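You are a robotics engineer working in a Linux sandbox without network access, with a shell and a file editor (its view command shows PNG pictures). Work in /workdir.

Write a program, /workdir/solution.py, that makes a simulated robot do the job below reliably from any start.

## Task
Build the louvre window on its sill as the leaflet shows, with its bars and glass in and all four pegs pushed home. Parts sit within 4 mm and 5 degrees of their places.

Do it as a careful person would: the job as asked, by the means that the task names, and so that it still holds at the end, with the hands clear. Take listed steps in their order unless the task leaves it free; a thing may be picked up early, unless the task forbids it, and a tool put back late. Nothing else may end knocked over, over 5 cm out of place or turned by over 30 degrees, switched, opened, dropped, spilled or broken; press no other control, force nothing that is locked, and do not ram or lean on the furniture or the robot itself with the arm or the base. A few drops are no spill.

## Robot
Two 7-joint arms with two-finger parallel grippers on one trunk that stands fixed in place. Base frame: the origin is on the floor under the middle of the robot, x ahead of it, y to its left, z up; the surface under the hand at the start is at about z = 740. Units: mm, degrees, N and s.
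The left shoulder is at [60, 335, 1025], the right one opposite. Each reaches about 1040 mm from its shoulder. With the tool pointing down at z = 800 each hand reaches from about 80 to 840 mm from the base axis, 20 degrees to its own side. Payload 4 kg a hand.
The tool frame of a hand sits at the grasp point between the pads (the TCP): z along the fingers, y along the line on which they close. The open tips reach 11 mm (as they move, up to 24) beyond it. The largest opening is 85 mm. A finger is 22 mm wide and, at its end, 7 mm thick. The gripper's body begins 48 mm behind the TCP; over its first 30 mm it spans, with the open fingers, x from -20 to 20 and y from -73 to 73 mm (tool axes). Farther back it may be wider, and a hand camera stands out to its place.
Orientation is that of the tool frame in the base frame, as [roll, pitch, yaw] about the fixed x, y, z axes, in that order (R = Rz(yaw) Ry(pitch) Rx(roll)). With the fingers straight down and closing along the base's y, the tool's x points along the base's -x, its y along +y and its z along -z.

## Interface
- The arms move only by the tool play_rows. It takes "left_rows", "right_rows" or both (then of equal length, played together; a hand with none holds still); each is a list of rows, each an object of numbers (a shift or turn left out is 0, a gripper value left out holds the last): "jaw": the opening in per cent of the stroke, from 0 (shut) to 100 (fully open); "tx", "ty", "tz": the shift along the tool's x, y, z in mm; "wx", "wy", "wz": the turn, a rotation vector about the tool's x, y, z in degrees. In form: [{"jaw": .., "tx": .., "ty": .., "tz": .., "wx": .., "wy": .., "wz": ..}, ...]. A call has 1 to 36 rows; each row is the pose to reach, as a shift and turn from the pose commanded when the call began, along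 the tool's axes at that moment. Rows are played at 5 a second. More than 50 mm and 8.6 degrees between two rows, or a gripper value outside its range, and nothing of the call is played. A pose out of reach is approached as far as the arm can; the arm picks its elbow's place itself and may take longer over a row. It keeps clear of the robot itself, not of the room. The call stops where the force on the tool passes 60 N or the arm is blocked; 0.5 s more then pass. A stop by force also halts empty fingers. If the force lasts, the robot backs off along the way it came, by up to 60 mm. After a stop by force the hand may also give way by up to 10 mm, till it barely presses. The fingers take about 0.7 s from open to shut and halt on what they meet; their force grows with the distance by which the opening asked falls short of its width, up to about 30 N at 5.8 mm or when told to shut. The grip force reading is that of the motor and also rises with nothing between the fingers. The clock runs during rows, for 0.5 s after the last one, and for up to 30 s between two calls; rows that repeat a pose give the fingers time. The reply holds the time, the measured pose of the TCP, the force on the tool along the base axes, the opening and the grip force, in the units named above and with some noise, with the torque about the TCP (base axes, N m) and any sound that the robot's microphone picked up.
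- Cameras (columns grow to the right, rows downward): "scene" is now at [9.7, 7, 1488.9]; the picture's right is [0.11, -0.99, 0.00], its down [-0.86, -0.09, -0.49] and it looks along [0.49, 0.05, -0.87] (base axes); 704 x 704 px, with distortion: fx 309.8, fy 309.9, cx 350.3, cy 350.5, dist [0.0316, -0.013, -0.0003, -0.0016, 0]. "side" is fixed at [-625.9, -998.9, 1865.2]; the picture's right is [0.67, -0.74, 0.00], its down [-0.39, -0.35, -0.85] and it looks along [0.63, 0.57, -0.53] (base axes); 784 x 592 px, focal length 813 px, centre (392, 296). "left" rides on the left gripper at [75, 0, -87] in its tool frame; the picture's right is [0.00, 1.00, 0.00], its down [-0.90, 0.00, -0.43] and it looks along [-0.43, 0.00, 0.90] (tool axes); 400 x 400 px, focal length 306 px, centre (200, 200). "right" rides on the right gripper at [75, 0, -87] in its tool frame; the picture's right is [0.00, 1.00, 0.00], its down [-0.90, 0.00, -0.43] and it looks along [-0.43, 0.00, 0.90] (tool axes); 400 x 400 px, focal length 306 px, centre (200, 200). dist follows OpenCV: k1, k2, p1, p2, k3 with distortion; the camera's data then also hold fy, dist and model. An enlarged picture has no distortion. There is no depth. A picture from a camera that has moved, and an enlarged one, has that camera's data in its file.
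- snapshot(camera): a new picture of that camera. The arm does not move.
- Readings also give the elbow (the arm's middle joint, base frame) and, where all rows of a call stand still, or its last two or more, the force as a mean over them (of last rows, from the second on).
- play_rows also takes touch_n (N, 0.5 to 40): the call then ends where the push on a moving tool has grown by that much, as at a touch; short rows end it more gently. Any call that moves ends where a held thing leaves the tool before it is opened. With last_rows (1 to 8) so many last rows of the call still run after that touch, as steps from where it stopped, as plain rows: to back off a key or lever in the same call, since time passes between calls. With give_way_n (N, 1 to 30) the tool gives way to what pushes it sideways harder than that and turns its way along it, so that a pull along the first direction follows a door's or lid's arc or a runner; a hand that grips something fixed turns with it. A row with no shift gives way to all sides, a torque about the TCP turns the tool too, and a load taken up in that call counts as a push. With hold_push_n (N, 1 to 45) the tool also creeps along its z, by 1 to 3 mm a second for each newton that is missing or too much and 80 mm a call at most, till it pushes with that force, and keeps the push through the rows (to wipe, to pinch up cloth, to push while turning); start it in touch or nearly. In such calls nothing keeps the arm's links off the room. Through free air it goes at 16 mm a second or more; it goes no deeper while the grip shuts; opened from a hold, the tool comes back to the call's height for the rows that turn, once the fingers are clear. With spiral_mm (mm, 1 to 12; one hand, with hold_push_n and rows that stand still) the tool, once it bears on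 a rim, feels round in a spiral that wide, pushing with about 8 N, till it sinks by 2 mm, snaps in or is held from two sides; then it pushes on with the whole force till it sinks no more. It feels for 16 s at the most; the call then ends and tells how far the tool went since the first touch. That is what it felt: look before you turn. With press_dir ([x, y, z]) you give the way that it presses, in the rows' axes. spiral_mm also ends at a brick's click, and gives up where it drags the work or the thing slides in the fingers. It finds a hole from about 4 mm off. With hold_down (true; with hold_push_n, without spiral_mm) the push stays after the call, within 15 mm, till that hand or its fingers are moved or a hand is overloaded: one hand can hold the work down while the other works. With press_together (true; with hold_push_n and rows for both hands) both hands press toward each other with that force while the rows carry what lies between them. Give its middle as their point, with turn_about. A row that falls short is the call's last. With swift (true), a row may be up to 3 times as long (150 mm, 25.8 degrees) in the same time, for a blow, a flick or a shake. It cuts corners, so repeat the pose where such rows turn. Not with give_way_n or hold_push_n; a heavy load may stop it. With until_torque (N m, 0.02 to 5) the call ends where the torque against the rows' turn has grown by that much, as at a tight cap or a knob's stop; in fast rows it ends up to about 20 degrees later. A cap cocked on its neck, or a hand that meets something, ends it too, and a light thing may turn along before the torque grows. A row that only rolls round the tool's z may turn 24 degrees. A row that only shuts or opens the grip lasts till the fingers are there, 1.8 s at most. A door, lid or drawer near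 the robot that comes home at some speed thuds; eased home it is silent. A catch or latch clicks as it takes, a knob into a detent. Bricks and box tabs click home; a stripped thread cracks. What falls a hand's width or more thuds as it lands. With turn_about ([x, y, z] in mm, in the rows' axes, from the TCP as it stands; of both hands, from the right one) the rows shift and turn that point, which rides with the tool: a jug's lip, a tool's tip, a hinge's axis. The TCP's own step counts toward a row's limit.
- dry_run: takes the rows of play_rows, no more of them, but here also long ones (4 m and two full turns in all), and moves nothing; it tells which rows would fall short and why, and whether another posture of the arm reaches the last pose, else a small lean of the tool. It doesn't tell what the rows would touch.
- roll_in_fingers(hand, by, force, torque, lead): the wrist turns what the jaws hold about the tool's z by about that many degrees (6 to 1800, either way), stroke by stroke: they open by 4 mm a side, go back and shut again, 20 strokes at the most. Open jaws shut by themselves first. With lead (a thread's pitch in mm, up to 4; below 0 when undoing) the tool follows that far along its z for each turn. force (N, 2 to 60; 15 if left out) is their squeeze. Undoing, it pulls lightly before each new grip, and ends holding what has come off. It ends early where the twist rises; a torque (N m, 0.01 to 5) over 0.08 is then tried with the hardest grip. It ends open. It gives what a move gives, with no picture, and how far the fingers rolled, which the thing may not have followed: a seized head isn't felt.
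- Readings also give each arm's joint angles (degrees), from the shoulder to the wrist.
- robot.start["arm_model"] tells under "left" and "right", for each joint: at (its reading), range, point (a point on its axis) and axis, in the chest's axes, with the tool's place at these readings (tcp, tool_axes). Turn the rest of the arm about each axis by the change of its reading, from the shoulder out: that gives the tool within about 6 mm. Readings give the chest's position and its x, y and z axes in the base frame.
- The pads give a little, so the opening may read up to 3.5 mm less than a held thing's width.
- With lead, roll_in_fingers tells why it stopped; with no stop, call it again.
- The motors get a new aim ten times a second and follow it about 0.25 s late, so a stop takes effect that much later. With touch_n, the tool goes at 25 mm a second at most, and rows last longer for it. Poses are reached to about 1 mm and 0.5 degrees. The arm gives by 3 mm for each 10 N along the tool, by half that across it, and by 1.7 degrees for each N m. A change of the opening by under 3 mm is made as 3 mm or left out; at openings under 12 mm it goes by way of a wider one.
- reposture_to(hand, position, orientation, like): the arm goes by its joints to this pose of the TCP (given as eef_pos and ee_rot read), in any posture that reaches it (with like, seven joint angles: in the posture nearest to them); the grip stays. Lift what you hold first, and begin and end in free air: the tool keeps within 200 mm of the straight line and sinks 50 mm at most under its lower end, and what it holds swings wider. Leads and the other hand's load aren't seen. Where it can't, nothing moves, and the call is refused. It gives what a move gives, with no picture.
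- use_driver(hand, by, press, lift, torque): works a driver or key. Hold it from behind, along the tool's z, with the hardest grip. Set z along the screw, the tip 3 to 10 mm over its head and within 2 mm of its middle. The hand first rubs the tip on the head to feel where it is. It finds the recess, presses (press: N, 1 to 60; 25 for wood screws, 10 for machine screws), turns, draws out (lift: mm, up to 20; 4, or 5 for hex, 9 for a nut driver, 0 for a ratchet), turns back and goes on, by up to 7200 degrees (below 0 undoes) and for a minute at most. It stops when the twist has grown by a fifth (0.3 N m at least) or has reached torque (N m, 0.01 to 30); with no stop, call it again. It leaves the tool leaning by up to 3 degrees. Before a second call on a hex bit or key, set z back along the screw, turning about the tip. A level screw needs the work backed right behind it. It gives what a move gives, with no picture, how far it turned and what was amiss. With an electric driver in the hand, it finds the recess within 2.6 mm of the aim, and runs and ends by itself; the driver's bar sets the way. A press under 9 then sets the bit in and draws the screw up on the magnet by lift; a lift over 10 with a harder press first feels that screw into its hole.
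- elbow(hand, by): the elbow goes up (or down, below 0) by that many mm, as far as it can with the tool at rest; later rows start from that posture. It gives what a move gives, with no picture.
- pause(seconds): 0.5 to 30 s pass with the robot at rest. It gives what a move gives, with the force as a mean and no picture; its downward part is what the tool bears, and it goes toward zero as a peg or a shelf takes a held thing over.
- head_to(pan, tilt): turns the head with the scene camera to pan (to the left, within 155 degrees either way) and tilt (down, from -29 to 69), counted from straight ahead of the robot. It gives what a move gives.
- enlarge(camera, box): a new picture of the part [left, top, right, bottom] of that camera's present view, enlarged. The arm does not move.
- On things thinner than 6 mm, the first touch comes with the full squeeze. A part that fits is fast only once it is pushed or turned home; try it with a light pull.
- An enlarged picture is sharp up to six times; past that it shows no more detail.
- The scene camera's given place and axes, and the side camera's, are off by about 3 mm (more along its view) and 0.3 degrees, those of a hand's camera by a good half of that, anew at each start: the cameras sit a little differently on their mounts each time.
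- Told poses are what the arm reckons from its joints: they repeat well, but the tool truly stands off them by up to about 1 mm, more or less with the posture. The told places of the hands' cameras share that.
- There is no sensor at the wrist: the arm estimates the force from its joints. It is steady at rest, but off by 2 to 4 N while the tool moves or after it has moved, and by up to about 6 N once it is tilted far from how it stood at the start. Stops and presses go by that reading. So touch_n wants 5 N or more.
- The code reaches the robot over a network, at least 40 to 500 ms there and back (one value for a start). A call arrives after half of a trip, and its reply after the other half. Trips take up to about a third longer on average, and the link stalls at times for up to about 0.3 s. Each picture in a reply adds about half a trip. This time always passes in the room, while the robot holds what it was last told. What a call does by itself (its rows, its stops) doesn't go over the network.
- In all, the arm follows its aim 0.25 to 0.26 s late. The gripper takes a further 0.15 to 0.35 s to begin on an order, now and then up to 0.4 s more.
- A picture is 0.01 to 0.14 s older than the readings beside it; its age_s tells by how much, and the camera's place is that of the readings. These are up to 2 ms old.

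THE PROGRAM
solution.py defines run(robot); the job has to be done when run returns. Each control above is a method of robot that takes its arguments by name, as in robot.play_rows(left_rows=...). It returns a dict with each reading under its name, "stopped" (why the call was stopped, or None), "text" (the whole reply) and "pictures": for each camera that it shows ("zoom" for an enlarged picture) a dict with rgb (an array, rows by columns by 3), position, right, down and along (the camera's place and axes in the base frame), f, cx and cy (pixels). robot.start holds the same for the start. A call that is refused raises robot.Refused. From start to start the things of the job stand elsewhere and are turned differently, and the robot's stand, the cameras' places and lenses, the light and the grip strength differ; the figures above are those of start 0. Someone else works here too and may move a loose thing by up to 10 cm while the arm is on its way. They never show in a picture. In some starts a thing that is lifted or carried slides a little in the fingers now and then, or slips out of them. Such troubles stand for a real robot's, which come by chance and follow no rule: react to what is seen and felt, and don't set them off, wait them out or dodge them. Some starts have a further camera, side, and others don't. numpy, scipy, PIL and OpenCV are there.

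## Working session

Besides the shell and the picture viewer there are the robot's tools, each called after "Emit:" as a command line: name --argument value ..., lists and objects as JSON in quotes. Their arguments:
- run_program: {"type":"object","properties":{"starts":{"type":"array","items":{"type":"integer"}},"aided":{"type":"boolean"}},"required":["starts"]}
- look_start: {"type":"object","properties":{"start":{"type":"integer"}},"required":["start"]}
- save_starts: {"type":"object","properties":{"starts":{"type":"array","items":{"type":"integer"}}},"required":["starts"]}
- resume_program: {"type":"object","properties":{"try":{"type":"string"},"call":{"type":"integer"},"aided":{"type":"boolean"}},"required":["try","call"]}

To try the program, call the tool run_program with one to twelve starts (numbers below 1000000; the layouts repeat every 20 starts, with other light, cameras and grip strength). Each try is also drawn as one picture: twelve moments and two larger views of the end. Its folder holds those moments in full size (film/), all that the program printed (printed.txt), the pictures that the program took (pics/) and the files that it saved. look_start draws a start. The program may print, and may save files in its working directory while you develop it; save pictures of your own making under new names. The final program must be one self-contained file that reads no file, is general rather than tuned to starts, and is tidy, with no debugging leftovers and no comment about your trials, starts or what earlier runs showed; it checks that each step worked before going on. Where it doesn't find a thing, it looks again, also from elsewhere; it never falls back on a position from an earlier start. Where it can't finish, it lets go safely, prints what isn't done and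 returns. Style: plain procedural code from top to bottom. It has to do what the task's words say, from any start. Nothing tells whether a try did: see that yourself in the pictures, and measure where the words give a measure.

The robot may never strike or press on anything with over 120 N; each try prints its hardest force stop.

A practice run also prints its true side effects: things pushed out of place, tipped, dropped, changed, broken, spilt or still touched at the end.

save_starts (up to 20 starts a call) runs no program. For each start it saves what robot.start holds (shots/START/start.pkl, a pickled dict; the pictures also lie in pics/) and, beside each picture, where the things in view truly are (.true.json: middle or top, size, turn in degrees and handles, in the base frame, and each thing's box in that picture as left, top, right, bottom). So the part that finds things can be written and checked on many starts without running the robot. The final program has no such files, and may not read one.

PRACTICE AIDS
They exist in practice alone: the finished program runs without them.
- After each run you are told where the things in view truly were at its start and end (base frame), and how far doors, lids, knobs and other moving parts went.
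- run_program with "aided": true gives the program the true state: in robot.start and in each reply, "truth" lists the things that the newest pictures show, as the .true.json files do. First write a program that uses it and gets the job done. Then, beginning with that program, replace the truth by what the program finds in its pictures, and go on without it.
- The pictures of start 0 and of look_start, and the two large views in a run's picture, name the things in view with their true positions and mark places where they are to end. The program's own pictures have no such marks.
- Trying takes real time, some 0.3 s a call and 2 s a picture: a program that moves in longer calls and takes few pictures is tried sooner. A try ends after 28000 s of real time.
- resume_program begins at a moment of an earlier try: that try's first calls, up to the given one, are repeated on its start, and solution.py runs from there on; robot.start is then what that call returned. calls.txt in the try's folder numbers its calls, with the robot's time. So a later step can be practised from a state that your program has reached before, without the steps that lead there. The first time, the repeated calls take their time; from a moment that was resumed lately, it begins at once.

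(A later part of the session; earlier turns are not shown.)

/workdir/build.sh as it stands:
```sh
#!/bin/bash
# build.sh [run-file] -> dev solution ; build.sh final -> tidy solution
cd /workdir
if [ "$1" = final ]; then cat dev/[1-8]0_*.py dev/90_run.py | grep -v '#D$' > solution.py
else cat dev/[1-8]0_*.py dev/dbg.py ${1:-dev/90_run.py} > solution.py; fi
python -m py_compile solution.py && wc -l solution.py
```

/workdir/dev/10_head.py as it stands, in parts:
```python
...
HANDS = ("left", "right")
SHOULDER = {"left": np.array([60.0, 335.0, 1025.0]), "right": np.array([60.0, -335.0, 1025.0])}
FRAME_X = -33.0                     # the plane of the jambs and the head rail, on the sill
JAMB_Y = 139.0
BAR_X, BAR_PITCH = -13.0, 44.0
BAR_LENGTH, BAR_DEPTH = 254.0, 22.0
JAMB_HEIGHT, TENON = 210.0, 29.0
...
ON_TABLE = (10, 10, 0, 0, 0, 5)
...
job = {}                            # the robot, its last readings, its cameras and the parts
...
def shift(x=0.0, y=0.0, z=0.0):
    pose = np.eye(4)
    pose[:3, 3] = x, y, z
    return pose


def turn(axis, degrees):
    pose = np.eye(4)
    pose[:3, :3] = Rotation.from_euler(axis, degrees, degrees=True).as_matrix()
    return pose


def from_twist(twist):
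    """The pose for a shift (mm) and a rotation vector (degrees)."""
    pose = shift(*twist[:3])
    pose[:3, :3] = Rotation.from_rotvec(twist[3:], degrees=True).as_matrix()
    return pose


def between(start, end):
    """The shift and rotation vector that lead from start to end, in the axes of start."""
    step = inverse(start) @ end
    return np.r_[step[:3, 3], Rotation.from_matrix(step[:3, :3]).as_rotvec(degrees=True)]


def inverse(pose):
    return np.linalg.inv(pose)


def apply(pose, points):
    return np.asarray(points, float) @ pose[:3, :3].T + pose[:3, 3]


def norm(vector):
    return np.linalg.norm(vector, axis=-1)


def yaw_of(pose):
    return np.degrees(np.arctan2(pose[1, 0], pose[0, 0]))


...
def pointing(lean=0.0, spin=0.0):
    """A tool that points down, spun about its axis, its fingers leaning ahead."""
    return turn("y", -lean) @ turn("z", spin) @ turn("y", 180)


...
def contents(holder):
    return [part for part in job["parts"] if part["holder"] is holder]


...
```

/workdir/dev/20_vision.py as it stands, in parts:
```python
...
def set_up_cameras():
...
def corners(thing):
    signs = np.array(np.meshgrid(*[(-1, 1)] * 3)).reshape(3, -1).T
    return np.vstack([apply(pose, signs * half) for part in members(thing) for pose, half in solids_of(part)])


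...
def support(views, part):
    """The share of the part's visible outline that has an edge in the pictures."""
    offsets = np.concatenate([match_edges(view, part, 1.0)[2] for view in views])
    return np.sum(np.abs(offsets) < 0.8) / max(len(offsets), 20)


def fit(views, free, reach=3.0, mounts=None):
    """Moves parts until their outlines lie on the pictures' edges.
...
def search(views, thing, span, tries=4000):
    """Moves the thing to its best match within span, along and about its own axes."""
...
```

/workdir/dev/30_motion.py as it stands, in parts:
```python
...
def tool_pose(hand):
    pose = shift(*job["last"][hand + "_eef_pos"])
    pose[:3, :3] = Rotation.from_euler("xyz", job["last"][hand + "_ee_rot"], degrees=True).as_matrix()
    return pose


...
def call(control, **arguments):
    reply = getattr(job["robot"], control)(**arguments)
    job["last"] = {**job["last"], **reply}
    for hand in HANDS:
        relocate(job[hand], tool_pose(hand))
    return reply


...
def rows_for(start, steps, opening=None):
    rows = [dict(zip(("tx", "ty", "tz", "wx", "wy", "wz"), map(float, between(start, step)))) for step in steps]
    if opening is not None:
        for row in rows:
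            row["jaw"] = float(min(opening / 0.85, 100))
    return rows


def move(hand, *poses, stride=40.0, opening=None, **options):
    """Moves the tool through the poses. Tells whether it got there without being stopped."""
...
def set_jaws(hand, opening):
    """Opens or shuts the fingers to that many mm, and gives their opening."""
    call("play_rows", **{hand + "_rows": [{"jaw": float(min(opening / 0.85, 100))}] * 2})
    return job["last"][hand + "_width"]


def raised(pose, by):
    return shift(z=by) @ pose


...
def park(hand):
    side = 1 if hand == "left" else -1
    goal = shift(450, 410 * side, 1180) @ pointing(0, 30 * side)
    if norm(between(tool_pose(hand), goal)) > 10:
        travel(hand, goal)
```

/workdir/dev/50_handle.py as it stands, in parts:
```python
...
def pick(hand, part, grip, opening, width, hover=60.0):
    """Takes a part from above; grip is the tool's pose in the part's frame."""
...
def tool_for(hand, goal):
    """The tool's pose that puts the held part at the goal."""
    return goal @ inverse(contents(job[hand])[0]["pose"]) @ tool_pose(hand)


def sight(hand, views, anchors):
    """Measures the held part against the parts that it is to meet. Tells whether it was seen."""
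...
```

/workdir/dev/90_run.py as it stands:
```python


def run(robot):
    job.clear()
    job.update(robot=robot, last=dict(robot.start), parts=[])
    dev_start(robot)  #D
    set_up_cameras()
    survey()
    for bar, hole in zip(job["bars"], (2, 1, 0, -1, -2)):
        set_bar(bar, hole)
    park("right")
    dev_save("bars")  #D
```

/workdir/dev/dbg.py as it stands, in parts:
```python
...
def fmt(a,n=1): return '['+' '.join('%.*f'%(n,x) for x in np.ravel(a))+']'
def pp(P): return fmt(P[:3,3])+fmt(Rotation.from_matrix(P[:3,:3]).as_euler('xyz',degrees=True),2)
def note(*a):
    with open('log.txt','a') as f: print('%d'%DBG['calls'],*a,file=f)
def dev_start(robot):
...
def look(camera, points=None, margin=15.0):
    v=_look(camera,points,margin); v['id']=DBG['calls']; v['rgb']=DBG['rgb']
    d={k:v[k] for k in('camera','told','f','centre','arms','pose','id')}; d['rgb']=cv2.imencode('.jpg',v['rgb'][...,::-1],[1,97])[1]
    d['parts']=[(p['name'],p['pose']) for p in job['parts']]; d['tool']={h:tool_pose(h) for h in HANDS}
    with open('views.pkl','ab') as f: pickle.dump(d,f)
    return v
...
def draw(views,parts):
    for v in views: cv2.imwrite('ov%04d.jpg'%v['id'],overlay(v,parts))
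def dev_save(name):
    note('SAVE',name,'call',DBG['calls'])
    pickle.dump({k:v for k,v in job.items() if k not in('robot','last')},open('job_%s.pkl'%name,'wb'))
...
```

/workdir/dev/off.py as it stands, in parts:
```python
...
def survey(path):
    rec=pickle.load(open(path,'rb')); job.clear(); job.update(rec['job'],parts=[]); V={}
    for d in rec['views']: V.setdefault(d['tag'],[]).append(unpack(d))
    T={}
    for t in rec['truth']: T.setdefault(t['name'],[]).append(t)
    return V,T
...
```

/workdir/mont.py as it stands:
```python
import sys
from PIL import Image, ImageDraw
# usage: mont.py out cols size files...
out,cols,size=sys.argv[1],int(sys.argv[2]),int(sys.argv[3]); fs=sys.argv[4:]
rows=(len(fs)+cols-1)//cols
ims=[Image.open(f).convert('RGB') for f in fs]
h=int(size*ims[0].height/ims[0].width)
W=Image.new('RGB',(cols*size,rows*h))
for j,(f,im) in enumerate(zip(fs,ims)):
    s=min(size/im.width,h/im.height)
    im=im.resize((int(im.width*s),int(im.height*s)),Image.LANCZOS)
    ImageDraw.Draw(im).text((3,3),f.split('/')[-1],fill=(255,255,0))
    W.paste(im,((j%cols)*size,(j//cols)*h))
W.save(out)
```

```bash
cd /workdir/runs/006_start21; cut -c1-260 log.txt; ls ov*; python /workdir/mont.py /tmp/a.png 3 560 $(ls ov* | sed -n '1,2p;5,6p;29,30p')
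```

```text
3 spot sill [3] [599.7 55.9 780.0][-0.00 0.00 -1.99] [49.7 25.9 -0.0 -0.0 0.0 -2.0] 0.97
4 spot sill [4] [599.9 56.0 780.0][-0.00 0.00 -1.98] [0.2 0.1 0.0 -0.0 0.0 0.0] 1.00
5 spot head rail [5] [440.9 59.0 772.0][-0.00 -0.00 10.76] [-9.1 29.0 0.0 -0.0 -0.0 10.8] 1.00
6 spot head rail [6] [441.1 59.1 772.0][-0.00 -0.00 10.75] [0.2 0.1 0.0 -0.0 0.0 -0.0] 1.00
7 spot bar rack [7] [453.1 -206.2 780.0][-0.00 -0.00 -8.71] [-66.9 13.8 0.0 -0.0 -0.0 -8.7] 0.94
8 spot bar rack [8] [453.1 -206.1 780.0][-0.00 -0.00 -8.73] [0.0 0.1 0.0 -0.0 -0.0 -0.0] 0.98
9 spot peg block [9] [407.9 -373.7 777.0][-0.00 -0.00 -26.50] [-112.1 -33.7 0.0 -0.0 -0.0 -26.5] 0.94
10 spot peg block [10] [407.9 -373.6 777.0][-0.00 -0.00 -26.47] [-0.0 0.0 0.0 -0.0 -0.0 0.0] 0.99
11 spot jamb stand [11] [522.3 305.8 780.0][0.00 0.00 3.02] [2.3 5.8 -0.0 0.0 0.0 3.0] 0.90
12 spot jamb stand [12] [522.2 305.7 780.0][0.00 0.00 3.02] [-0.1 -0.1 -0.0 0.0 0.0 -0.0] 0.98
31 mount scene [-0.3 0.1 2.2][0.14 -0.26 0.02]
31 mount left [2.5 -1.1 -1.9][0.09 -0.09 -0.00]
31 mount right [0.2 1.5 1.6][0.06 0.15 -0.05]
31 sill [602.4 60.9 780.0][0.00 0.00 -1.99] [0.75 0.85 0.90 0.77 0.83 0.87 0.89 0.88 1.00 0.35 1.00]
31 head rail [443.5 63.6 772.0][-0.00 -0.00 10.79] [0.25 0.92 0.88 0.79 0.94 0.93 0.91 0.95 1.00 0.00 1.00]
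31 bar rack [455.9 -201.3 780.0][-0.00 0.00 -8.57] [0.84 0.93 0.94 0.96 0.00 0.77 0.82 0.00 0.00 0.97 0.00]
31 peg block [410.7 -368.3 777.0][-0.00 -0.00 -26.48] [0.99 0.00 0.00 0.59 0.00 0.00 0.00 0.00 0.00 0.98 0.00]
31 jamb stand [524.6 310.6 780.0][0.00 -0.00 3.21] [0.00 0.88 0.94 0.00 0.47 0.80 0.73 0.86 0.98 0.00 0.93]
33 spot bar rack [33] [456.3 -201.7 780.0][-0.00 0.00 -8.58] [0.5 -0.3 0.0 0.0 -0.0 -0.0] 0.96
34 grip bar [-1.2 -0.4 0.2 -0.1 0.3 -0.1]
40 sight [39, 40] [-3.3 0.5 0.7 -0.1 0.7 -0.1] held [1.00 1.00] anchors [1.00 1.00] ['[0.46 -0.03 0.13 -0.00 0.02 0.02]', '[-0.03 0.10 0.00 0.01 0.00 -0.00]']
40 off [0.37 0.32 1.22 0.17 0.48 0.15] [37.8, 49.8, -32.3, 38.2, 40.2, 81.1, 132.6]
43 sight [42, 43] [1.5 -0.1 -0.4 -0.0 -0.3 0.0] held [1.00 0.96] anchors [1.00 1.00] ['[0.45 -0.12 0.11 0.00 0.02 0.01]', '[-0.03 0.10 0.01 0.01 0.00 -0.00]']
43 off [-0.90 -2.22 -0.71 -0.35 -0.26 -0.38] [37.5, 49.4, -31.7, 43.2, 40.8, 77.6, 129.7]
46 sight [45, 46] [0.5 -0.0 0.3 -0.5 -0.2 -1.4] held [1.00 0.97] anchors [1.00 1.00] ['[0.59 -0.13 0.12 0.00 0.03 0.02]', '[-0.03 0.10 0.01 0.01 0.00 -0.00]']
46 off [-0.27 1.10 -0.26 0.18 0.06 1.61] [37.2, 49.9, -32.2, 42.0, 40.3, 77.9, 130.9]
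47    > play_rows ('r', '[592.9 148.8 992.1]', '[-0.7 -0.2 1.8]', 9.9) stopped in row 24 (right hand): the force on the tool changed by as much as was asked; the commanded pose now lies on the row's line, as far along as 
47 in [0.07 1.06 -30.36 0.18 0.06 0.31]
51 spot bar rack [51] [455.9 -201.8 780.0][-0.00 0.00 -8.57] [-0.5 -0.1 0.0 0.0 -0.0 0.0] 0.97
52 grip bar [-0.3 -0.3 0.2 -0.1 -0.1 0.0]
58 sight [57, 58] [-6.0 0.5 1.6 0.6 1.5 1.4] held [0.99 1.00] anchors [1.00 1.00] ['[0.59 0.05 0.17 -0.01 0.03 0.02]', '[-0.01 0.22 -0.14 0.01 0.01 0.00]']
58 off [-0.22 1.36 0.91 0.27 1.51 -1.60] [32.2, 44.0, -32.3, 50.4, 38.3, 75.4, 130.0]
61 sight [60, 61] [-1.2 0.1 0.4 -0.3 0.3 -0.4] held [0.99 1.00] anchors [1.00 1.00] ['[0.60 -0.11 0.04 0.00 0.03 0.02]', '[-0.01 0.23 -0.13 0.01 0.01 0.00]']
61 off [-0.82 -1.28 -0.27 -0.37 0.38 0.64] [31.6, 42.6, -32.1, 57.5, 39.7, 69.8, 128.2]
64 sight [63, 64] [-2.2 -0.1 8.2 -0.4 1.4 -1.1] held [0.99 0.94] anchors [0.97 1.00] ['[0.61 0.02 0.07 -0.00 0.03 0.02]', '[-0.01 0.22 -0.14 0.01 0.01 0.00]']
64 off [-1.95 0.74 -6.88 0.11 1.73 1.39] [31.4, 42.4, -32.1, 58.0, 39.6, 69.3, 127.5]
65    > play_rows ('r', '[579.6 102.1 1002.4]', '[2.8 1.8 1.2]', 9.9) stopped in row 23 (right hand): the force on the tool changed by as much as was asked; the commanded pose now lies on the row's line, as far along as 
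65 in [1.24 -0.38 -25.10 0.03 -0.07 -0.35]
69 spot bar rack [69] [455.7 -201.7 780.0][-0.00 0.00 -8.58] [-0.1 0.1 0.0 0.0 -0.0 -0.0] 0.98
70 grip bar [-0.1 0.1 0.7 0.0 -0.2 0.0]
76 sight [75, 76] [-8.2 2.0 1.0 0.6 2.1 1.0] held [1.00 0.98] anchors [0.98 1.00] ['[0.60 -0.11 0.09 0.00 0.03 0.02]', '[-0.10 0.18 0.30 0.02 0.00 0.00]']
76 off [-0.66 2.74 2.49 0.28 2.09 -1.10] [27.4, 39.6, -32.1, 58.8, 36.4, 71.8, 129.3]
79 sight [78, 79] [1.0 -0.3 1.5 0.1 -0.3 0.5] held [1.00 0.95] anchors [0.98 1.00] ['[0.48 0.02 0.06 -0.00 0.02 0.02]', '[-0.11 0.19 0.30 0.02 0.00 0.00]']
79 off [1.80 -1.63 -1.59 -0.35 -0.39 -0.58] [27.3, 37.9, -31.3, 66.7, 38.7, 65.2, 125.9]
82 sight [81, 82] [0.3 -0.0 -0.9 0.0 -0.1 -0.0] held [0.99 0.98] anchors [1.00 1.00] ['[0.62 -0.06 0.01 -0.00 0.03 0.02]', '[-0.10 0.20 0.29 0.02 0.00 0.00]']
82 off [-1.20 1.45 0.28 0.18 0.02 -0.03] [26.7, 37.9, -31.9, 66.4, 38.0, 65.3, 126.9]
83    > play_rows ('r', '[583.7 58.5 992.2]', '[2.1 0.2 -1.7]', 9.9) stopped in row 21 (right hand): the force on the tool changed by as much as was asked; the commanded pose now lies on the row's line, as far along as 
83 in [0.87 -0.10 -27.71 0.28 -0.08 -0.09]
87 spot bar rack [87] [455.7 -201.9 780.0][-0.00 0.00 -8.56] [0.0 -0.3 0.0 -0.0 -0.0 0.0] 0.99
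88 grip bar [-0.3 0.0 0.4 -0.0 -0.0 -0.1]
94 sight [93, 94] [-6.0 0.7 1.9 0.5 1.4 1.4] held [1.00 1.00] anchors [1.00 1.00] ['[0.59 -0.04 0.10 -0.00 0.03 0.02]', '[-0.09 0.12 0.13 0.02 -0.01 0.01]']
94 off [0.33 1.56 0.93 0.22 1.41 -1.54] [21.9, 35.4, -32.9, 66.4, 35.2, 68.2, 129.7]
97 sight [96, 97] [-1.2 -0.0 10.8 -0.0 1.7 -0.1] held [1.00 0.91] anchors [0.98 1.00] ['[0.56 -0.04 0.06 -0.00 0.03 0.02]', '[-0.09 0.13 0.18 0.02 -0.01 0.01]']
97 off [-0.77 0.39 -10.01 0.12 1.46 -0.18] [21.4, 34.2, -32.5, 73.1, 37.0, 62.0, 127.3]
100 sight [99, 100] [-3.0 0.0 -8.9 0.4 -0.5 0.9] held [1.00 0.99] anchors [1.00 1.00] ['[0.47 -0.09 0.02 0.00 0.02 0.01]', '[-0.09 0.12 0.16 0.02 -0.01 0.01]']
100 off [0.67 -0.54 10.44 -0.10 -0.29 -0.84] [21.8, 32.6, -32.4, 74.1, 37.5, 61.9, 126.8]
101    > play_rows ('r', '[577.3 15.3 1001.2]', '[1.5 1.6 1.5]', 9.9) stopped in row 22 (right hand): the force on the tool changed by as much as was asked; the commanded pose now lies on the row's line, as far along as 
101 in [1.06 -0.37 -19.76 -0.10 -0.29 0.16]
105 spot bar rack [105] [455.9 -201.9 780.0][-0.00 0.00 -8.64] [0.1 0.1 0.0 0.0 -0.0 -0.1] 1.00
106 grip bar [0.4 -0.0 0.4 -0.2 0.2 0.2]
112 sight [111, 112] [-3.6 0.6 1.5 0.4 0.9 1.4] held [1.00 0.96] anchors [1.00 1.00] ['[0.59 -0.05 0.03 0.00 0.03 0.01]', '[-0.04 0.16 -0.13 0.01 -0.00 0.01]']
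112 off [0.19 0.26 1.18 -0.00 0.87 -1.34] [16.4, 31.8, -33.7, 72.4, 33.7, 65.5, 131.1]
115 sight [114, 115] [0.4 0.0 0.2 -0.3 -0.1 -0.7] held [1.00 0.93] anchors [1.00 1.00] ['[0.74 -0.14 0.03 0.01 0.04 0.02]', '[-0.05 0.19 -0.14 0.01 -0.00 0.01]']
115 off [0.17 0.85 -1.11 0.06 -0.20 0.46] [16.1, 31.4, -33.3, 77.5, 35.1, 60.5, 129.3]
118 sight [117, 118] [3.0 0.0 9.4 -0.2 0.7 -0.4] held [1.00 0.95] anchors [1.00 1.00] ['[0.62 0.12 0.03 -0.01 0.03 0.02]', '[-0.05 0.17 -0.13 0.01 -0.00 0.01]']
118 off [-0.52 -0.16 -10.45 0.05 0.45 0.87] [16.0, 31.4, -33.4, 77.3, 35.1, 60.6, 129.6]
119 in [-1.85 0.50 -35.15 0.05 0.45 -0.03]
122 SAVE bars call 122
ov0039.jpg
ov0040.jpg
ov0042.jpg
ov0043.jpg
ov0045.jpg
ov0046.jpg
ov0057.jpg
ov0058.jpg
ov0060.jpg
ov0061.jpg
ov0063.jpg
ov0064.jpg
ov0075.jpg
ov0076.jpg
ov0078.jpg
ov0079.jpg
ov0081.jpg
ov0082.jpg
ov0093.jpg
ov0094.jpg
ov0096.jpg
ov0097.jpg
ov0099.jpg
ov0100.jpg
ov0111.jpg
ov0112.jpg
ov0114.jpg
ov0115.jpg
ov0117.jpg
ov0118.jpg
```

View /tmp/a.png

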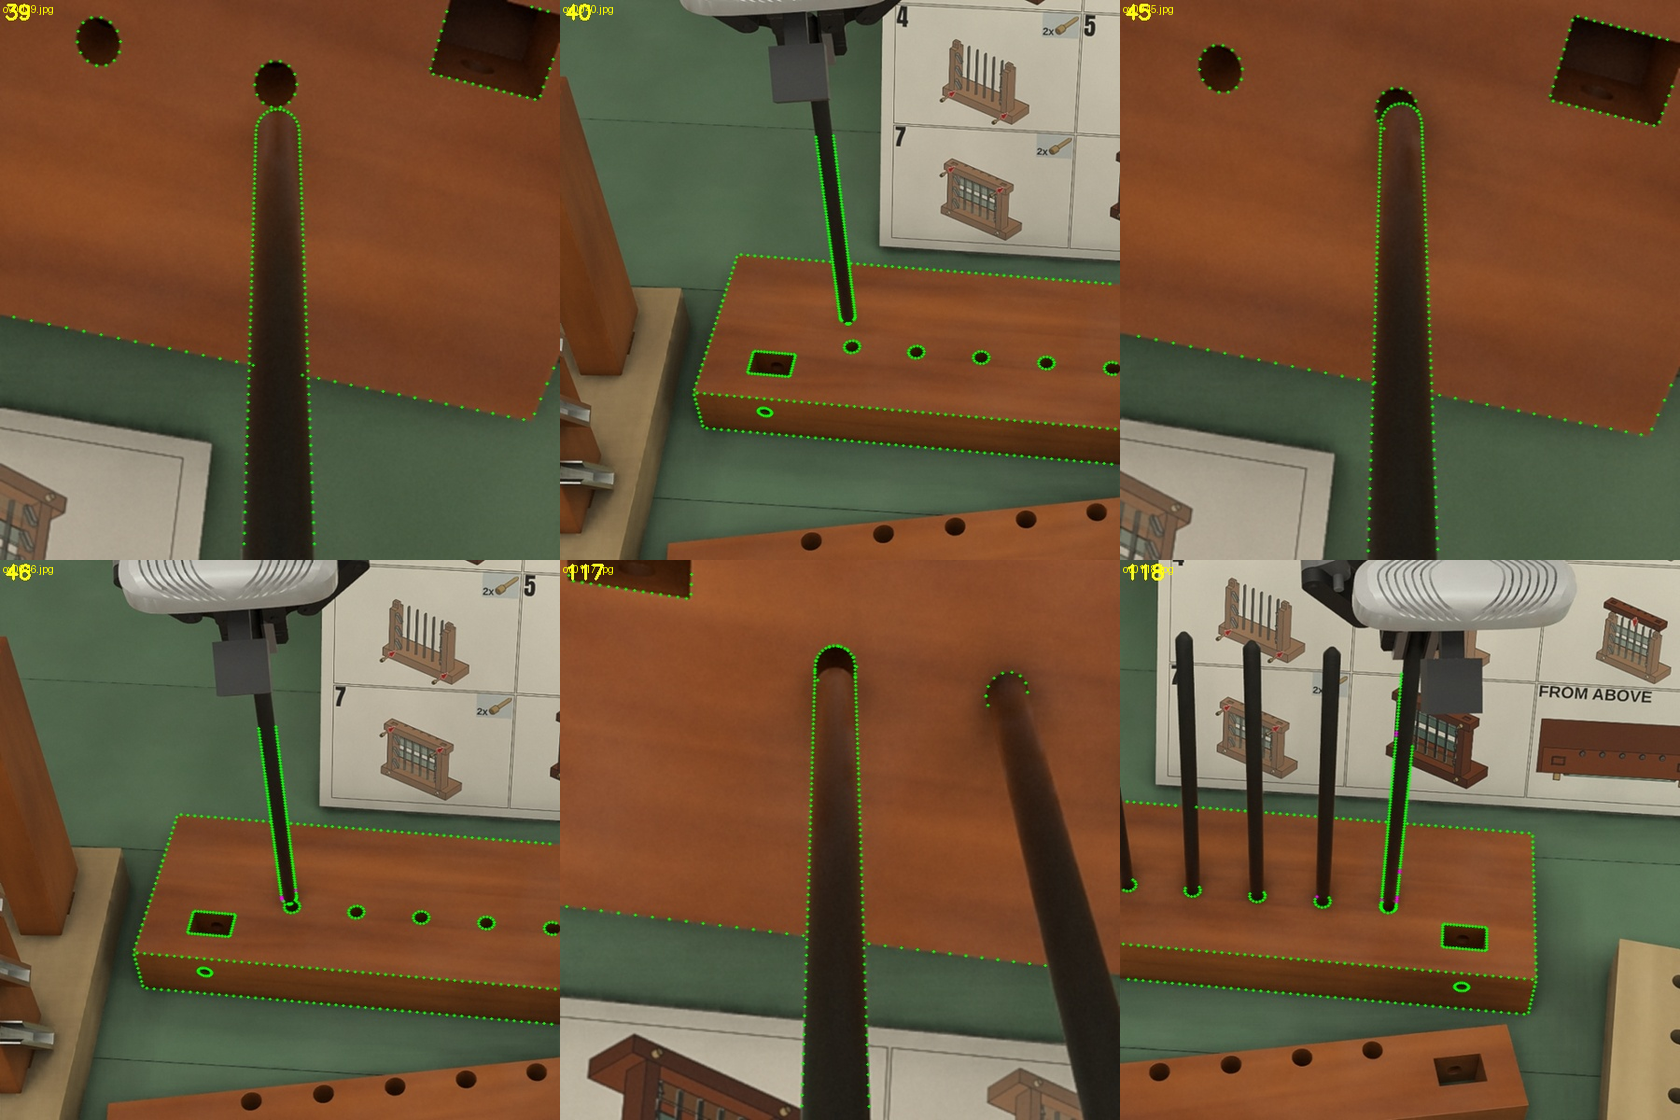

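```bash
cd /workdir; cat > dev/t4.py <<'E'
def run(robot):
    job.update(robot=robot,last=dict(robot.start),parts=[]); dev_start(robot)
    for h in HANDS: job[h]={'pose':tool_pose(h)}
    h='right'; P0=tool_pose(h); C=np.eye(4); q0=np.array(job['last'][h+'_joint angles'])
    def go(tw,n=1,rest=1):
        nonlocal C
        G=from_twist(np.array(tw,float)); steps=[C@from_twist(between(C,G)*(i+1)/n) for i in range(n)]+[G]*rest
        r=call('play_rows',right_rows=rows_for(C,steps)); C=G
        note(fmt(tw),n,rest,'err',fmt(between(P0@C,tool_pose(h)),2),fmt(np.array(r[h+'_joint angles'])-q0))
        return r
    r=go((0,0,0,0,0,0)); note(r['text'])
    call('pause',seconds=3); note('pause',fmt(between(P0,tool_pose(h)),2))
    for tw in ((0,0,0,.3,0,0),(0,0,0,.6,0,0),(0,0,0,1,0,0),(0,0,0,.6,0,0),(0,0,0,.3,0,0),(0,0,0,0,0,0),(0,0,0,-.3,0,0),(0,0,0,0,0,0),(0,1,0,0,0,0),(0,2,0,0,0,0),(0,1,0,0,0,0),(0,0,0,0,0,0),(1,0,0,0,0,0),(2,0,0,0,0,0),(0,0,0,0,0,0),(0,0,0,0,.5,0),(0,0,0,0,0,0),(0,0,0,0,-.5,0),(0,0,0,0,0,0)): go(tw)
    for tw in((0,0,-30,0,0,0),(0,30,-10,0,0,0),(0,-30,-10,0,0,0),(30,0,-10,0,0,0)):
        for n,rest in((1,1),(10,1),(1,10)):
            go(tw); go((0,0,0,0,0,0),n,rest)
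    call('pause',seconds=5); note('pause',fmt(between(P0,tool_pose(h)),2))
    r=call('play_rows',right_rows=[{'tz':2.*i,'tx':.8*i} for i in range(1,30)],touch_n=6); note(r['text'])
E
./build.sh dev/t4.py
```

```text
781 solution.py
```

Emit:
resume_program --try "006_start21" --call 38

```text
start 21: the program ran to its end; ended at 125 s after 47 calls; force stops 0; side effects: vent bar0 is still touched; picture: runs/007_start21/film.png
truly, at the start (base frame, mm): window sill middle [602.0, 60.0, 760.0], turned -92.0 degrees; left jamb middle [464.0, 300.0, 885.0], turned -87.0 degrees; right jamb middle [583.0, 319.0, 885.0], turned -87.0 degrees; burglar bar middle [372.0, -192.0, 875.0], turned -99.0 degrees; burglar bar middle [415.0, -193.0, 875.0], turned -99.0 degrees; burglar bar middle [455.0, -205.0, 875.0], turned -99.0 degrees; burglar bar middle [498.0, -206.0, 875.0], turned -99.0 degrees; burglar bar middle [537.0, -217.0, 875.0], turned -99.0 degrees; glass blade middle [488.0, 497.0, 788.0], turned -14.0 degrees; glass blade middle [479.0, 463.0, 788.0], turned -14.0 degrees; glass blade middle [470.0, 428.0, 788.0], turned -14.0 degrees; head rail middle [443.0, 63.0, 756.0], turned -79.0 degrees; frame peg middle [421.0, -322.0, 763.0], turned -117.0 degrees; frame peg middle [407.0, -350.0, 763.0], turned -117.0 degrees; frame peg middle [393.0, -379.0, 763.0], turned -117.0 degrees; frame peg middle [378.0, -407.0, 763.0], turned -117.0 degrees
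truly, at the end (base frame, mm): window sill middle [602.0, 60.0, 760.0], turned -92.0 degrees; left jamb middle [464.0, 300.0, 885.0], turned -87.0 degrees; right jamb middle [583.0, 319.0, 885.0], turned -87.0 degrees; burglar bar middle [591.0, 148.0, 877.0], turned -80.0 degrees; burglar bar middle [415.0, -193.0, 875.0], turned -99.0 degrees; burglar bar middle [455.0, -205.0, 875.0], turned -99.0 degrees; burglar bar middle [498.0, -206.0, 875.0], turned -99.0 degrees; burglar bar middle [537.0, -217.0, 875.0], turned -99.0 degrees; glass blade middle [488.0, 497.0, 788.0], turned -14.0 degrees; glass blade middle [479.0, 463.0, 788.0], turned -14.0 degrees; glass blade middle [470.0, 428.0, 788.0], turned -14.0 degrees; head rail middle [443.0, 63.0, 756.0], turned -79.0 degrees; frame peg middle [421.0, -322.0, 763.0], turned -117.0 degrees; frame peg middle [407.0, -350.0, 763.0], turned -117.0 degrees; frame peg middle [393.0, -379.0, 763.0], turned -117.0 degrees; frame peg middle [378.0, -407.0, 763.0], turned -117.0 degrees
```

```bash
cd /workdir/runs/007_start21; cut -c1-420 log.txt
```

```text
1 [0.0 0.0 0.0 0.0 0.0 0.0] 1 1 err [0.14 0.18 0.70 -0.00 0.10 0.00] [0.0 0.1 0.0 0.0 0.0 0.0 0.0]
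1 time_s: 53.9
left_eef_pos: [450.4, 409.6, 1181.6]
left_ee_rot: [179.9, 0.3, -150.1]
left_force: [-2.0, 0.4, -0.2]
left_mean force: [-1.86, 0.44, -0.09]
left_wrist_torque: [-0.1, -0.37, 0.09]
left_width: 85.2
left_grip_force: 0.0
left_joint angles: [-19.0, 12.4, -10.2, 67.8, 2.4, 99.7, 159.5]
left_elbow: [142.8, 364.0, 1435.9]
right_eef_pos: [593.2, 148.3, 1047.3]
right_ee_rot: [179.8, 21.8, -169.8]
right_force: [1.7, 1.8, -1.1]
right_mean force: [1.66, 1.82, -1.11]
right_wrist_torque: [0.0, 0.22, -0.19]
right_width: 9.9
right_grip_force: 32.9
right_joint angles: [37.8, 49.9, -32.3, 38.2, 40.2, 81.1, 132.6]
right_elbow: [315.9, -139.0, 1299.0]
right joints allow a turn about the tool's z of: [320.0, -40.0]
chest position: [0.1, 0.1, 1024.8]
chest axes: [[1.0, 0.0, 0.0], [0.0, 1.0, 0.0], [0.0, 0.0, 1.0]]
head pan, tilt: [4.0, 48.0]
2 pause [0.10 0.18 0.61 0.00 -0.00 -0.00]
3 [0.0 0.0 0.0 0.3 0.0 0.0] 1 1 err [-0.08 0.26 0.46 0.23 0.10 -0.19] [0.5 0.4 0.2 -1.0 0.2 0.8 0.4]
4 [0.0 0.0 0.0 0.6 0.0 0.0] 1 1 err [-0.04 0.35 0.88 0.11 0.10 0.28] [0.7 0.6 0.4 -1.2 0.2 1.0 -0.1]
5 [0.0 0.0 0.0 1.0 0.0 0.0] 1 1 err [-0.39 0.41 0.58 0.14 0.20 0.09] [1.1 0.9 0.6 -2.2 0.5 1.8 0.3]
6 [0.0 0.0 0.0 0.6 0.0 0.0] 1 1 err [-0.37 0.42 0.36 0.54 0.20 0.09] [1.1 0.9 0.6 -2.2 0.5 1.8 0.3]
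7 [0.0 0.0 0.0 0.3 0.0 0.0] 1 1 err [-0.31 0.40 0.77 0.41 0.10 0.28] [0.7 0.6 0.4 -1.3 0.2 1.0 0.0]
8 [0.0 0.0 0.0 0.0 0.0 0.0] 1 1 err [0.02 -0.25 0.75 0.40 0.20 0.00] [0.3 0.3 0.2 -0.6 0.0 0.5 0.1]
9 [0.0 0.0 0.0 -0.3 0.0 0.0] 1 1 err [-0.34 0.22 0.35 0.17 0.10 0.19] [-0.1 0.0 0.0 -0.1 -0.2 -0.1 -0.1]
10 [0.0 0.0 0.0 0.0 0.0 0.0] 1 1 err [0.09 0.43 1.26 0.40 0.20 0.00] [0.4 0.4 0.2 -0.8 0.1 0.6 0.2]
11 [0.0 1.0 0.0 0.0 0.0 0.0] 1 1 err [-0.54 0.40 0.44 0.40 0.20 0.00] [0.6 0.6 0.2 -1.3 0.1 0.8 0.3]
12 [0.0 2.0 0.0 0.0 0.0 0.0] 1 1 err [-0.63 0.39 0.69 0.30 0.20 0.00] [0.7 0.7 0.3 -1.6 0.1 1.0 0.3]
13 [0.0 1.0 0.0 0.0 0.0 0.0] 1 1 err [-0.05 -0.02 0.35 0.30 0.20 0.00] [0.5 0.4 0.2 -0.9 0.0 0.7 0.1]
14 [0.0 0.0 0.0 0.0 0.0 0.0] 1 1 err [-0.20 0.06 0.08 0.30 0.10 0.00] [0.4 0.3 0.2 -0.7 0.0 0.6 0.2]
15 [1.0 0.0 0.0 0.0 0.0 0.0] 1 1 err [-0.19 0.10 0.43 0.30 0.10 0.00] [0.3 0.2 0.2 -0.3 0.0 0.4 0.0]
16 [2.0 0.0 0.0 0.0 0.0 0.0] 1 1 err [-0.33 0.26 0.19 0.30 0.10 0.00] [0.3 0.0 0.2 0.0 0.0 0.3 -0.2]
17 [0.0 0.0 0.0 0.0 0.0 0.0] 1 1 err [-0.34 -0.01 0.78 0.40 0.20 0.00] [0.4 0.4 0.2 -0.7 0.0 0.6 0.2]
18 [0.0 0.0 0.0 0.0 0.5 0.0] 1 1 err [-0.54 0.29 0.43 0.30 0.20 0.00] [0.5 0.8 0.1 -2.0 -0.2 1.5 0.8]
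19 [0.0 0.0 0.0 0.0 0.0 0.0] 1 1 err [-0.32 0.01 0.56 0.40 0.20 0.00] [0.4 0.4 0.3 -0.8 0.0 0.6 0.2]
20 [0.0 0.0 0.0 0.0 -0.5 0.0] 1 1 err [-0.71 0.19 -0.03 0.40 0.10 -0.00] [0.3 0.0 0.4 0.0 0.2 0.0 -0.2]
21 [0.0 0.0 0.0 0.0 0.0 0.0] 1 1 err [0.24 0.21 0.44 0.40 0.20 0.00] [0.4 0.3 0.3 -0.6 0.0 0.6 0.1]
22 [0.0 0.0 -30.0 0.0 0.0 0.0] 1 1 err [-0.57 0.37 0.38 0.30 0.10 0.00] [1.5 -1.0 0.3 -3.5 -0.4 4.2 1.2]
23 [0.0 0.0 0.0 0.0 0.0 0.0] 1 1 err [0.12 -0.04 0.82 0.40 0.20 0.00] [0.4 0.3 0.5 -0.7 -0.3 0.6 0.3]
24 [0.0 0.0 -30.0 0.0 0.0 0.0] 1 1 err [-0.19 0.38 -0.31 0.30 0.10 0.00] [1.5 -1.1 0.6 -3.4 -0.7 4.2 1.3]
25 [0.0 0.0 0.0 0.0 0.0 0.0] 10 1 err [-0.29 -0.19 0.55 0.40 0.20 0.00] [0.5 0.3 0.9 -0.8 -0.5 0.5 0.4]
26 [0.0 0.0 -30.0 0.0 0.0 0.0] 1 1 err [-0.36 0.21 0.29 0.30 0.10 0.00] [1.6 -1.1 0.9 -3.4 -0.9 4.1 1.3]
27 [0.0 0.0 0.0 0.0 0.0 0.0] 1 10 err [-0.25 0.24 0.32 0.40 0.20 0.00] [0.6 0.3 1.2 -0.9 -0.8 0.5 0.5]
28 [0.0 30.0 -10.0 0.0 0.0 0.0] 1 1 err [-0.11 0.04 0.34 0.30 0.20 0.00] [5.6 3.9 2.2 -11.0 -0.1 5.9 1.9]
29 [0.0 0.0 0.0 0.0 0.0 0.0] 1 1 err [-0.28 -0.52 0.97 0.40 0.20 0.00] [0.7 0.2 1.5 -0.7 -1.0 0.4 0.5]
30 [0.0 30.0 -10.0 0.0 0.0 0.0] 1 1 err [0.14 0.60 0.14 0.30 0.20 0.00] [5.6 3.7 2.5 -10.8 -0.4 5.7 1.9]
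31 [0.0 0.0 0.0 0.0 0.0 0.0] 10 1 err [0.19 -0.00 0.46 0.40 0.20 0.00] [0.7 0.1 1.8 -0.6 -1.3 0.3 0.6]
32 [0.0 30.0 -10.0 0.0 0.0 0.0] 1 1 err [-0.15 0.41 0.68 0.30 0.20 0.00] [5.7 3.8 2.9 -10.9 -0.7 5.6 2.0]
33 [0.0 0.0 0.0 0.0 0.0 0.0] 1 10 err [0.29 0.53 0.43 0.40 0.20 0.00] [0.9 0.1 2.1 -0.7 -1.5 0.2 0.6]
34 [0.0 -30.0 -10.0 0.0 0.0 0.0] 1 1 err [-0.35 -0.29 0.66 0.30 0.20 0.00] [-3.8 -3.4 -0.9 5.6 -0.9 -1.5 0.3]
35 [0.0 0.0 0.0 0.0 0.0 0.0] 1 1 err [0.21 0.53 0.24 0.30 0.20 0.00] [0.4 0.3 0.2 -0.7 0.0 0.6 0.2]
36 [0.0 -30.0 -10.0 0.0 0.0 0.0] 1 1 err [0.01 -0.22 0.51 0.40 0.10 -0.00] [-3.6 -3.5 -0.6 5.7 -1.1 -1.6 0.4]
37 [0.0 0.0 0.0 0.0 0.0 0.0] 10 1 err [-0.23 0.11 0.85 0.40 0.20 0.00] [0.5 0.4 0.5 -0.9 -0.2 0.6 0.3]
38 [0.0 -30.0 -10.0 0.0 0.0 0.0] 1 1 err [-0.67 -0.27 -0.40 0.40 0.10 -0.00] [-3.5 -3.5 -0.3 5.5 -1.3 -1.5 0.5]
39 [0.0 0.0 0.0 0.0 0.0 0.0] 1 10 err [-0.09 0.06 0.36 0.40 0.20 0.00] [0.5 0.3 0.7 -0.7 -0.4 0.5 0.3]
40 [30.0 0.0 -10.0 0.0 0.0 0.0] 1 1 err [0.33 -0.35 0.28 0.30 0.20 0.00] [-0.3 -4.3 0.3 9.3 -1.0 -3.2 -4.5]
41 [0.0 0.0 0.0 0.0 0.0 0.0] 1 1 err [0.39 0.25 0.28 0.40 0.10 -0.00] [0.6 0.2 1.0 -0.6 -0.6 0.4 0.3]
42 [30.0 0.0 -10.0 0.0 0.0 0.0] 1 1 err [-0.70 0.20 0.16 0.30 0.20 0.00] [-0.2 -4.3 0.6 9.0 -1.2 -3.1 -4.3]
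43 [0.0 0.0 0.0 0.0 0.0 0.0] 10 1 err [-0.07 -0.07 0.89 0.40 0.20 0.00] [0.6 0.2 1.3 -0.7 -0.9 0.4 0.5]
44 [30.0 0.0 -10.0 0.0 0.0 0.0] 1 1 err [-0.54 -0.86 -0.23 0.30 0.20 0.00] [-0.2 -4.4 0.8 9.2 -1.4 -3.2 -4.3]
45 [0.0 0.0 0.0 0.0 0.0 0.0] 1 10 err [0.10 0.21 0.07 0.40 0.20 0.00] [0.7 0.1 1.5 -0.7 -1.1 0.4 0.5]
46 pause [0.00 0.20 0.11 0.40 0.20 0.00]
47    > play_rows ('r', '[593.6 148.4 992.2]', '[0.3 0.5 1.5]', 9.9) stopped in row 29 (right hand): the force on the tool changed by as much as was asked; the commanded pose now lies on the row's line, as far along as 
47 time_s: 125.2
left_eef_pos: [450.4, 409.3, 1181.6]
left_ee_rot: [179.9, 0.3, -150.1]
left_force: [-1.7, -0.1, -1.2]
left_wrist_torque: [0.04, -0.23, 0.19]
left_width: 85.2
left_grip_force: 0.0
left_joint angles: [-19.0, 12.4, -10.2, 67.8, 2.4, 99.7, 159.5]
left_elbow: [142.9, 363.8, 1436.1]
right_eef_pos: [593.6, 148.4, 992.2]
right_ee_rot: [-179.9, 21.7, -169.8]
right_force: [0.3, 0.5, 1.5]
right_wrist_torque: [-0.1, 0.09, 0.02]
right_width: 9.9
right_grip_force: 32.3
right_joint angles: [36.8, 50.4, -30.2, 47.4, 39.8, 72.6, 128.6]
right_elbow: [322.0, -142.0, 1295.9]
right joints allow a turn about the tool's z of: [330.0, -50.0]
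chest position: [0.1, 0.1, 1024.8]
chest axes: [[1.0, 0.0, 0.0], [0.0, 1.0, 0.0], [0.0, 0.0, 1.0]]
head pan, tilt: [4.0, 48.0]
stopped in row 29 (right hand): the force on the tool changed by as much as was asked; the commanded pose now lies on the row's line, as far along as the tool got
```

```bash
cd /workdir; sed -i 's/BAR_LENGTH, BAR_DEPTH = 254.0, 22.0/BAR_LENGTH, BAR_DEPTH = 254.0, 30.0/' dev/10_head.py
cat >> dev/50_handle.py <<'E'


def line_up(hand, goal, lead):
    """Brings the held part to the goal, and its leading point exactly so."""
    part = contents(job[hand])[0]
    move(hand, tool_for(hand, goal), stride=10.0)
    for _ in range(2):
        miss = apply(goal, lead) - apply(part["pose"], lead)
        if norm(miss) > 0.6:
            move(hand, shift(*miss) @ tool_pose(hand))
    note("lined", fmt(apply(part["pose"], lead) - apply(goal, lead), 2), fmt(between(goal, part["pose"])[3:], 2), job["last"][hand + "_joint angles"])  #D


def slide_in(hand, seat, way, force):
    """Pushes the held part along the way until it meets something. Gives how far it stays short of the seat."""
    part = contents(job[hand])[0]
    left = (seat[:3, 3] - part["pose"][:3, 3]) @ way
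    move(hand, shift(*way * (left + 4)) @ tool_pose(hand), stride=2.0, touch_n=force)
    note("in", fmt(between(seat, part["pose"]), 2), fmt(job["last"][hand + "_force"]))  #D
    return (seat[:3, 3] - part["pose"][:3, 3]) @ way


def let_go(hand, holder, opening, way=(0, 0, 60)):
    part = contents(job[hand])[0]
    part["holder"] = holder
    set_jaws(hand, opening)
    move(hand, shift(*way) @ tool_pose(hand), stride=15.0)
E
cat > dev/60_steps.py <<'E'

# ---------------------------------------------------------------- the steps

DOWN = np.array([0.0, 0.0, -1.0])


def set_bar(bar, hole):
    hand, sill = "right", job["sill"]
    pick(hand, bar, shift(z=BAR_LENGTH - 12) @ pointing(22), 30, 10)
    move(hand, raised(tool_pose(hand), 65), stride=15.0)
    mouth = apply(sill["pose"], (BAR_X, hole * BAR_PITCH, 0))
    heading = np.degrees(np.arctan2(*(mouth - SHOULDER[hand])[1::-1]))
    seat = shift(*mouth + BAR_DEPTH * DOWN) @ turn("z", (yaw_of(sill["pose"]) + heading) / 2 - 10)
    move(hand, tool_for(hand, raised(seat, BAR_DEPTH + 30)))
    views = [look(hand, [mouth, mouth + (0, 0, 60)], 60), look("scene", [mouth, mouth + (0, 0, 120)], 70)]
    sight(hand, views, [sill])
    line_up(hand, raised(seat, BAR_DEPTH + 5), (0, 0, 0))
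    slide_in(hand, seat, DOWN, 6)
    let_go(hand, sill, 30)


def set_jamb(side):
    hand, sill, jamb = "left", job["sill"], job["jambs"][side]
    pick(hand, jamb, shift(z=JAMB_HEIGHT + 7) @ pointing(15), 55, 28)
    move(hand, raised(tool_pose(hand), 60), stride=15.0)
    x, y, z = apply(inverse(sill["pose"]), jamb["pose"][:3, 3])
    way = [(min(x, -125), y), (-125, side * JAMB_Y), (FRAME_X, side * JAMB_Y)]
    move(hand, *[tool_for(hand, sill["pose"] @ shift(x, y, TENON + 25)) for x, y in way], stride=25.0)
    seat = sill["pose"] @ shift(FRAME_X, side * JAMB_Y)
    mouth = seat[:3, 3]
    views = [look(hand, [mouth, mouth + (0, 0, 100)], 70), look("scene", [mouth, mouth + (0, 0, 200)], 70)]
    sight(hand, views, [sill])
    line_up(hand, raised(seat, TENON + 5), (0, 0, -TENON))
    slide_in(hand, seat, DOWN, 10)
    let_go(hand, sill, 55)
E
cat > dev/t5.py <<'E'
def run(robot):
    job.clear(); job.update(robot=robot,last=dict(robot.start),parts=[]); dev_start(robot)
    set_up_cameras(); survey()
    for bar, hole in zip(job["bars"], (2, 1, 0, -1, -2)): set_bar(bar, hole)
    park("right")
    leans()
    dev_save("bars")
    for side in (1,-1): set_jamb(side)
    park("left"); leans()
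    dev_save("jambs")
E
cat >> dev/dbg.py <<'E'
def leans():
    sill=job['sill']; v=[look('scene',np.vstack([corners(p) for p in [sill]+contents(sill)]),15)]
    fit(v,[(sill,ON_TABLE)],2); out=[]
    for k,b in zip((2,1,0,-1,-2),job['bars']):
        b['pose']=sill['pose']@shift(BAR_X,k*BAR_PITCH,-BAR_DEPTH)
        search(v,b,(.5,.5,0,2.5,2.5,0)); fit(v,[(b,(.5,.5,.1,2,2,0))],1.5); out.append(fmt(apply(inverse(sill['pose'])@b['pose'],(0,0,254))[:2]-(BAR_X,k*BAR_PITCH))+'%.2f'%support(v,b))
    note('leans',*out,'sill',pp(sill['pose'])); draw(v,[sill]+contents(sill))
E
./build.sh dev/t5.py
```

```text
821 solution.py
```

Emit:
run_program --starts '[21]'

```text
start 21: the program ran to its end; ended at 213 s after 130 calls; force stops 0; side effects: none; picture: runs/008_start21/film.png
truly, at the start (base frame, mm): window sill middle [602.0, 60.0, 760.0], turned -92.0 degrees; left jamb middle [464.0, 300.0, 885.0], turned -87.0 degrees; right jamb middle [583.0, 319.0, 885.0], turned -87.0 degrees; burglar bar middle [372.0, -192.0, 875.0], turned -99.0 degrees; burglar bar middle [415.0, -193.0, 875.0], turned -99.0 degrees; burglar bar middle [455.0, -205.0, 875.0], turned -99.0 degrees; burglar bar middle [498.0, -206.0, 875.0], turned -99.0 degrees; burglar bar middle [537.0, -217.0, 875.0], turned -99.0 degrees; glass blade middle [488.0, 497.0, 788.0], turned -14.0 degrees; glass blade middle [479.0, 463.0, 788.0], turned -14.0 degrees; glass blade middle [470.0, 428.0, 788.0], turned -14.0 degrees; head rail middle [443.0, 63.0, 756.0], turned -79.0 degrees; frame peg middle [421.0, -322.0, 763.0], turned -117.0 degrees; frame peg middle [407.0, -350.0, 763.0], turned -117.0 degrees; frame peg middle [393.0, -379.0, 763.0], turned -117.0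 degrees; frame peg middle [378.0, -407.0, 763.0], turned -117.0 degrees
truly, at the end (base frame, mm): window sill middle [602.0, 60.0, 760.0], turned -92.0 degrees; left jamb middle [573.0, 193.0, 885.0], turned -92.0 degrees; right jamb middle [564.0, -72.0, 885.0], turned -91.0 degrees; burglar bar middle [589.0, 146.0, 877.0], turned -84.0 degrees; burglar bar middle [588.0, 107.0, 877.0], turned -82.0 degrees; burglar bar middle [586.0, 58.0, 877.0], turned -84.0 degrees; burglar bar middle [587.0, 17.0, 877.0], turned -83.0 degrees; burglar bar middle [584.0, -28.0, 877.0], turned -84.0 degrees; glass blade middle [488.0, 497.0, 788.0], turned -14.0 degrees; glass blade middle [479.0, 463.0, 788.0], turned -14.0 degrees; glass blade middle [470.0, 428.0, 788.0], turned -14.0 degrees; head rail middle [443.0, 63.0, 756.0], turned -79.0 degrees; frame peg middle [421.0, -322.0, 763.0], turned -117.0 degrees; frame peg middle [407.0, -350.0, 763.0], turned -117.0 degrees; frame peg middle [393.0, -379.0, 763.0], turned -117.0 degrees; frame peg middle [378.0, -407.0, 763.0], turned -117.0 degrees
```

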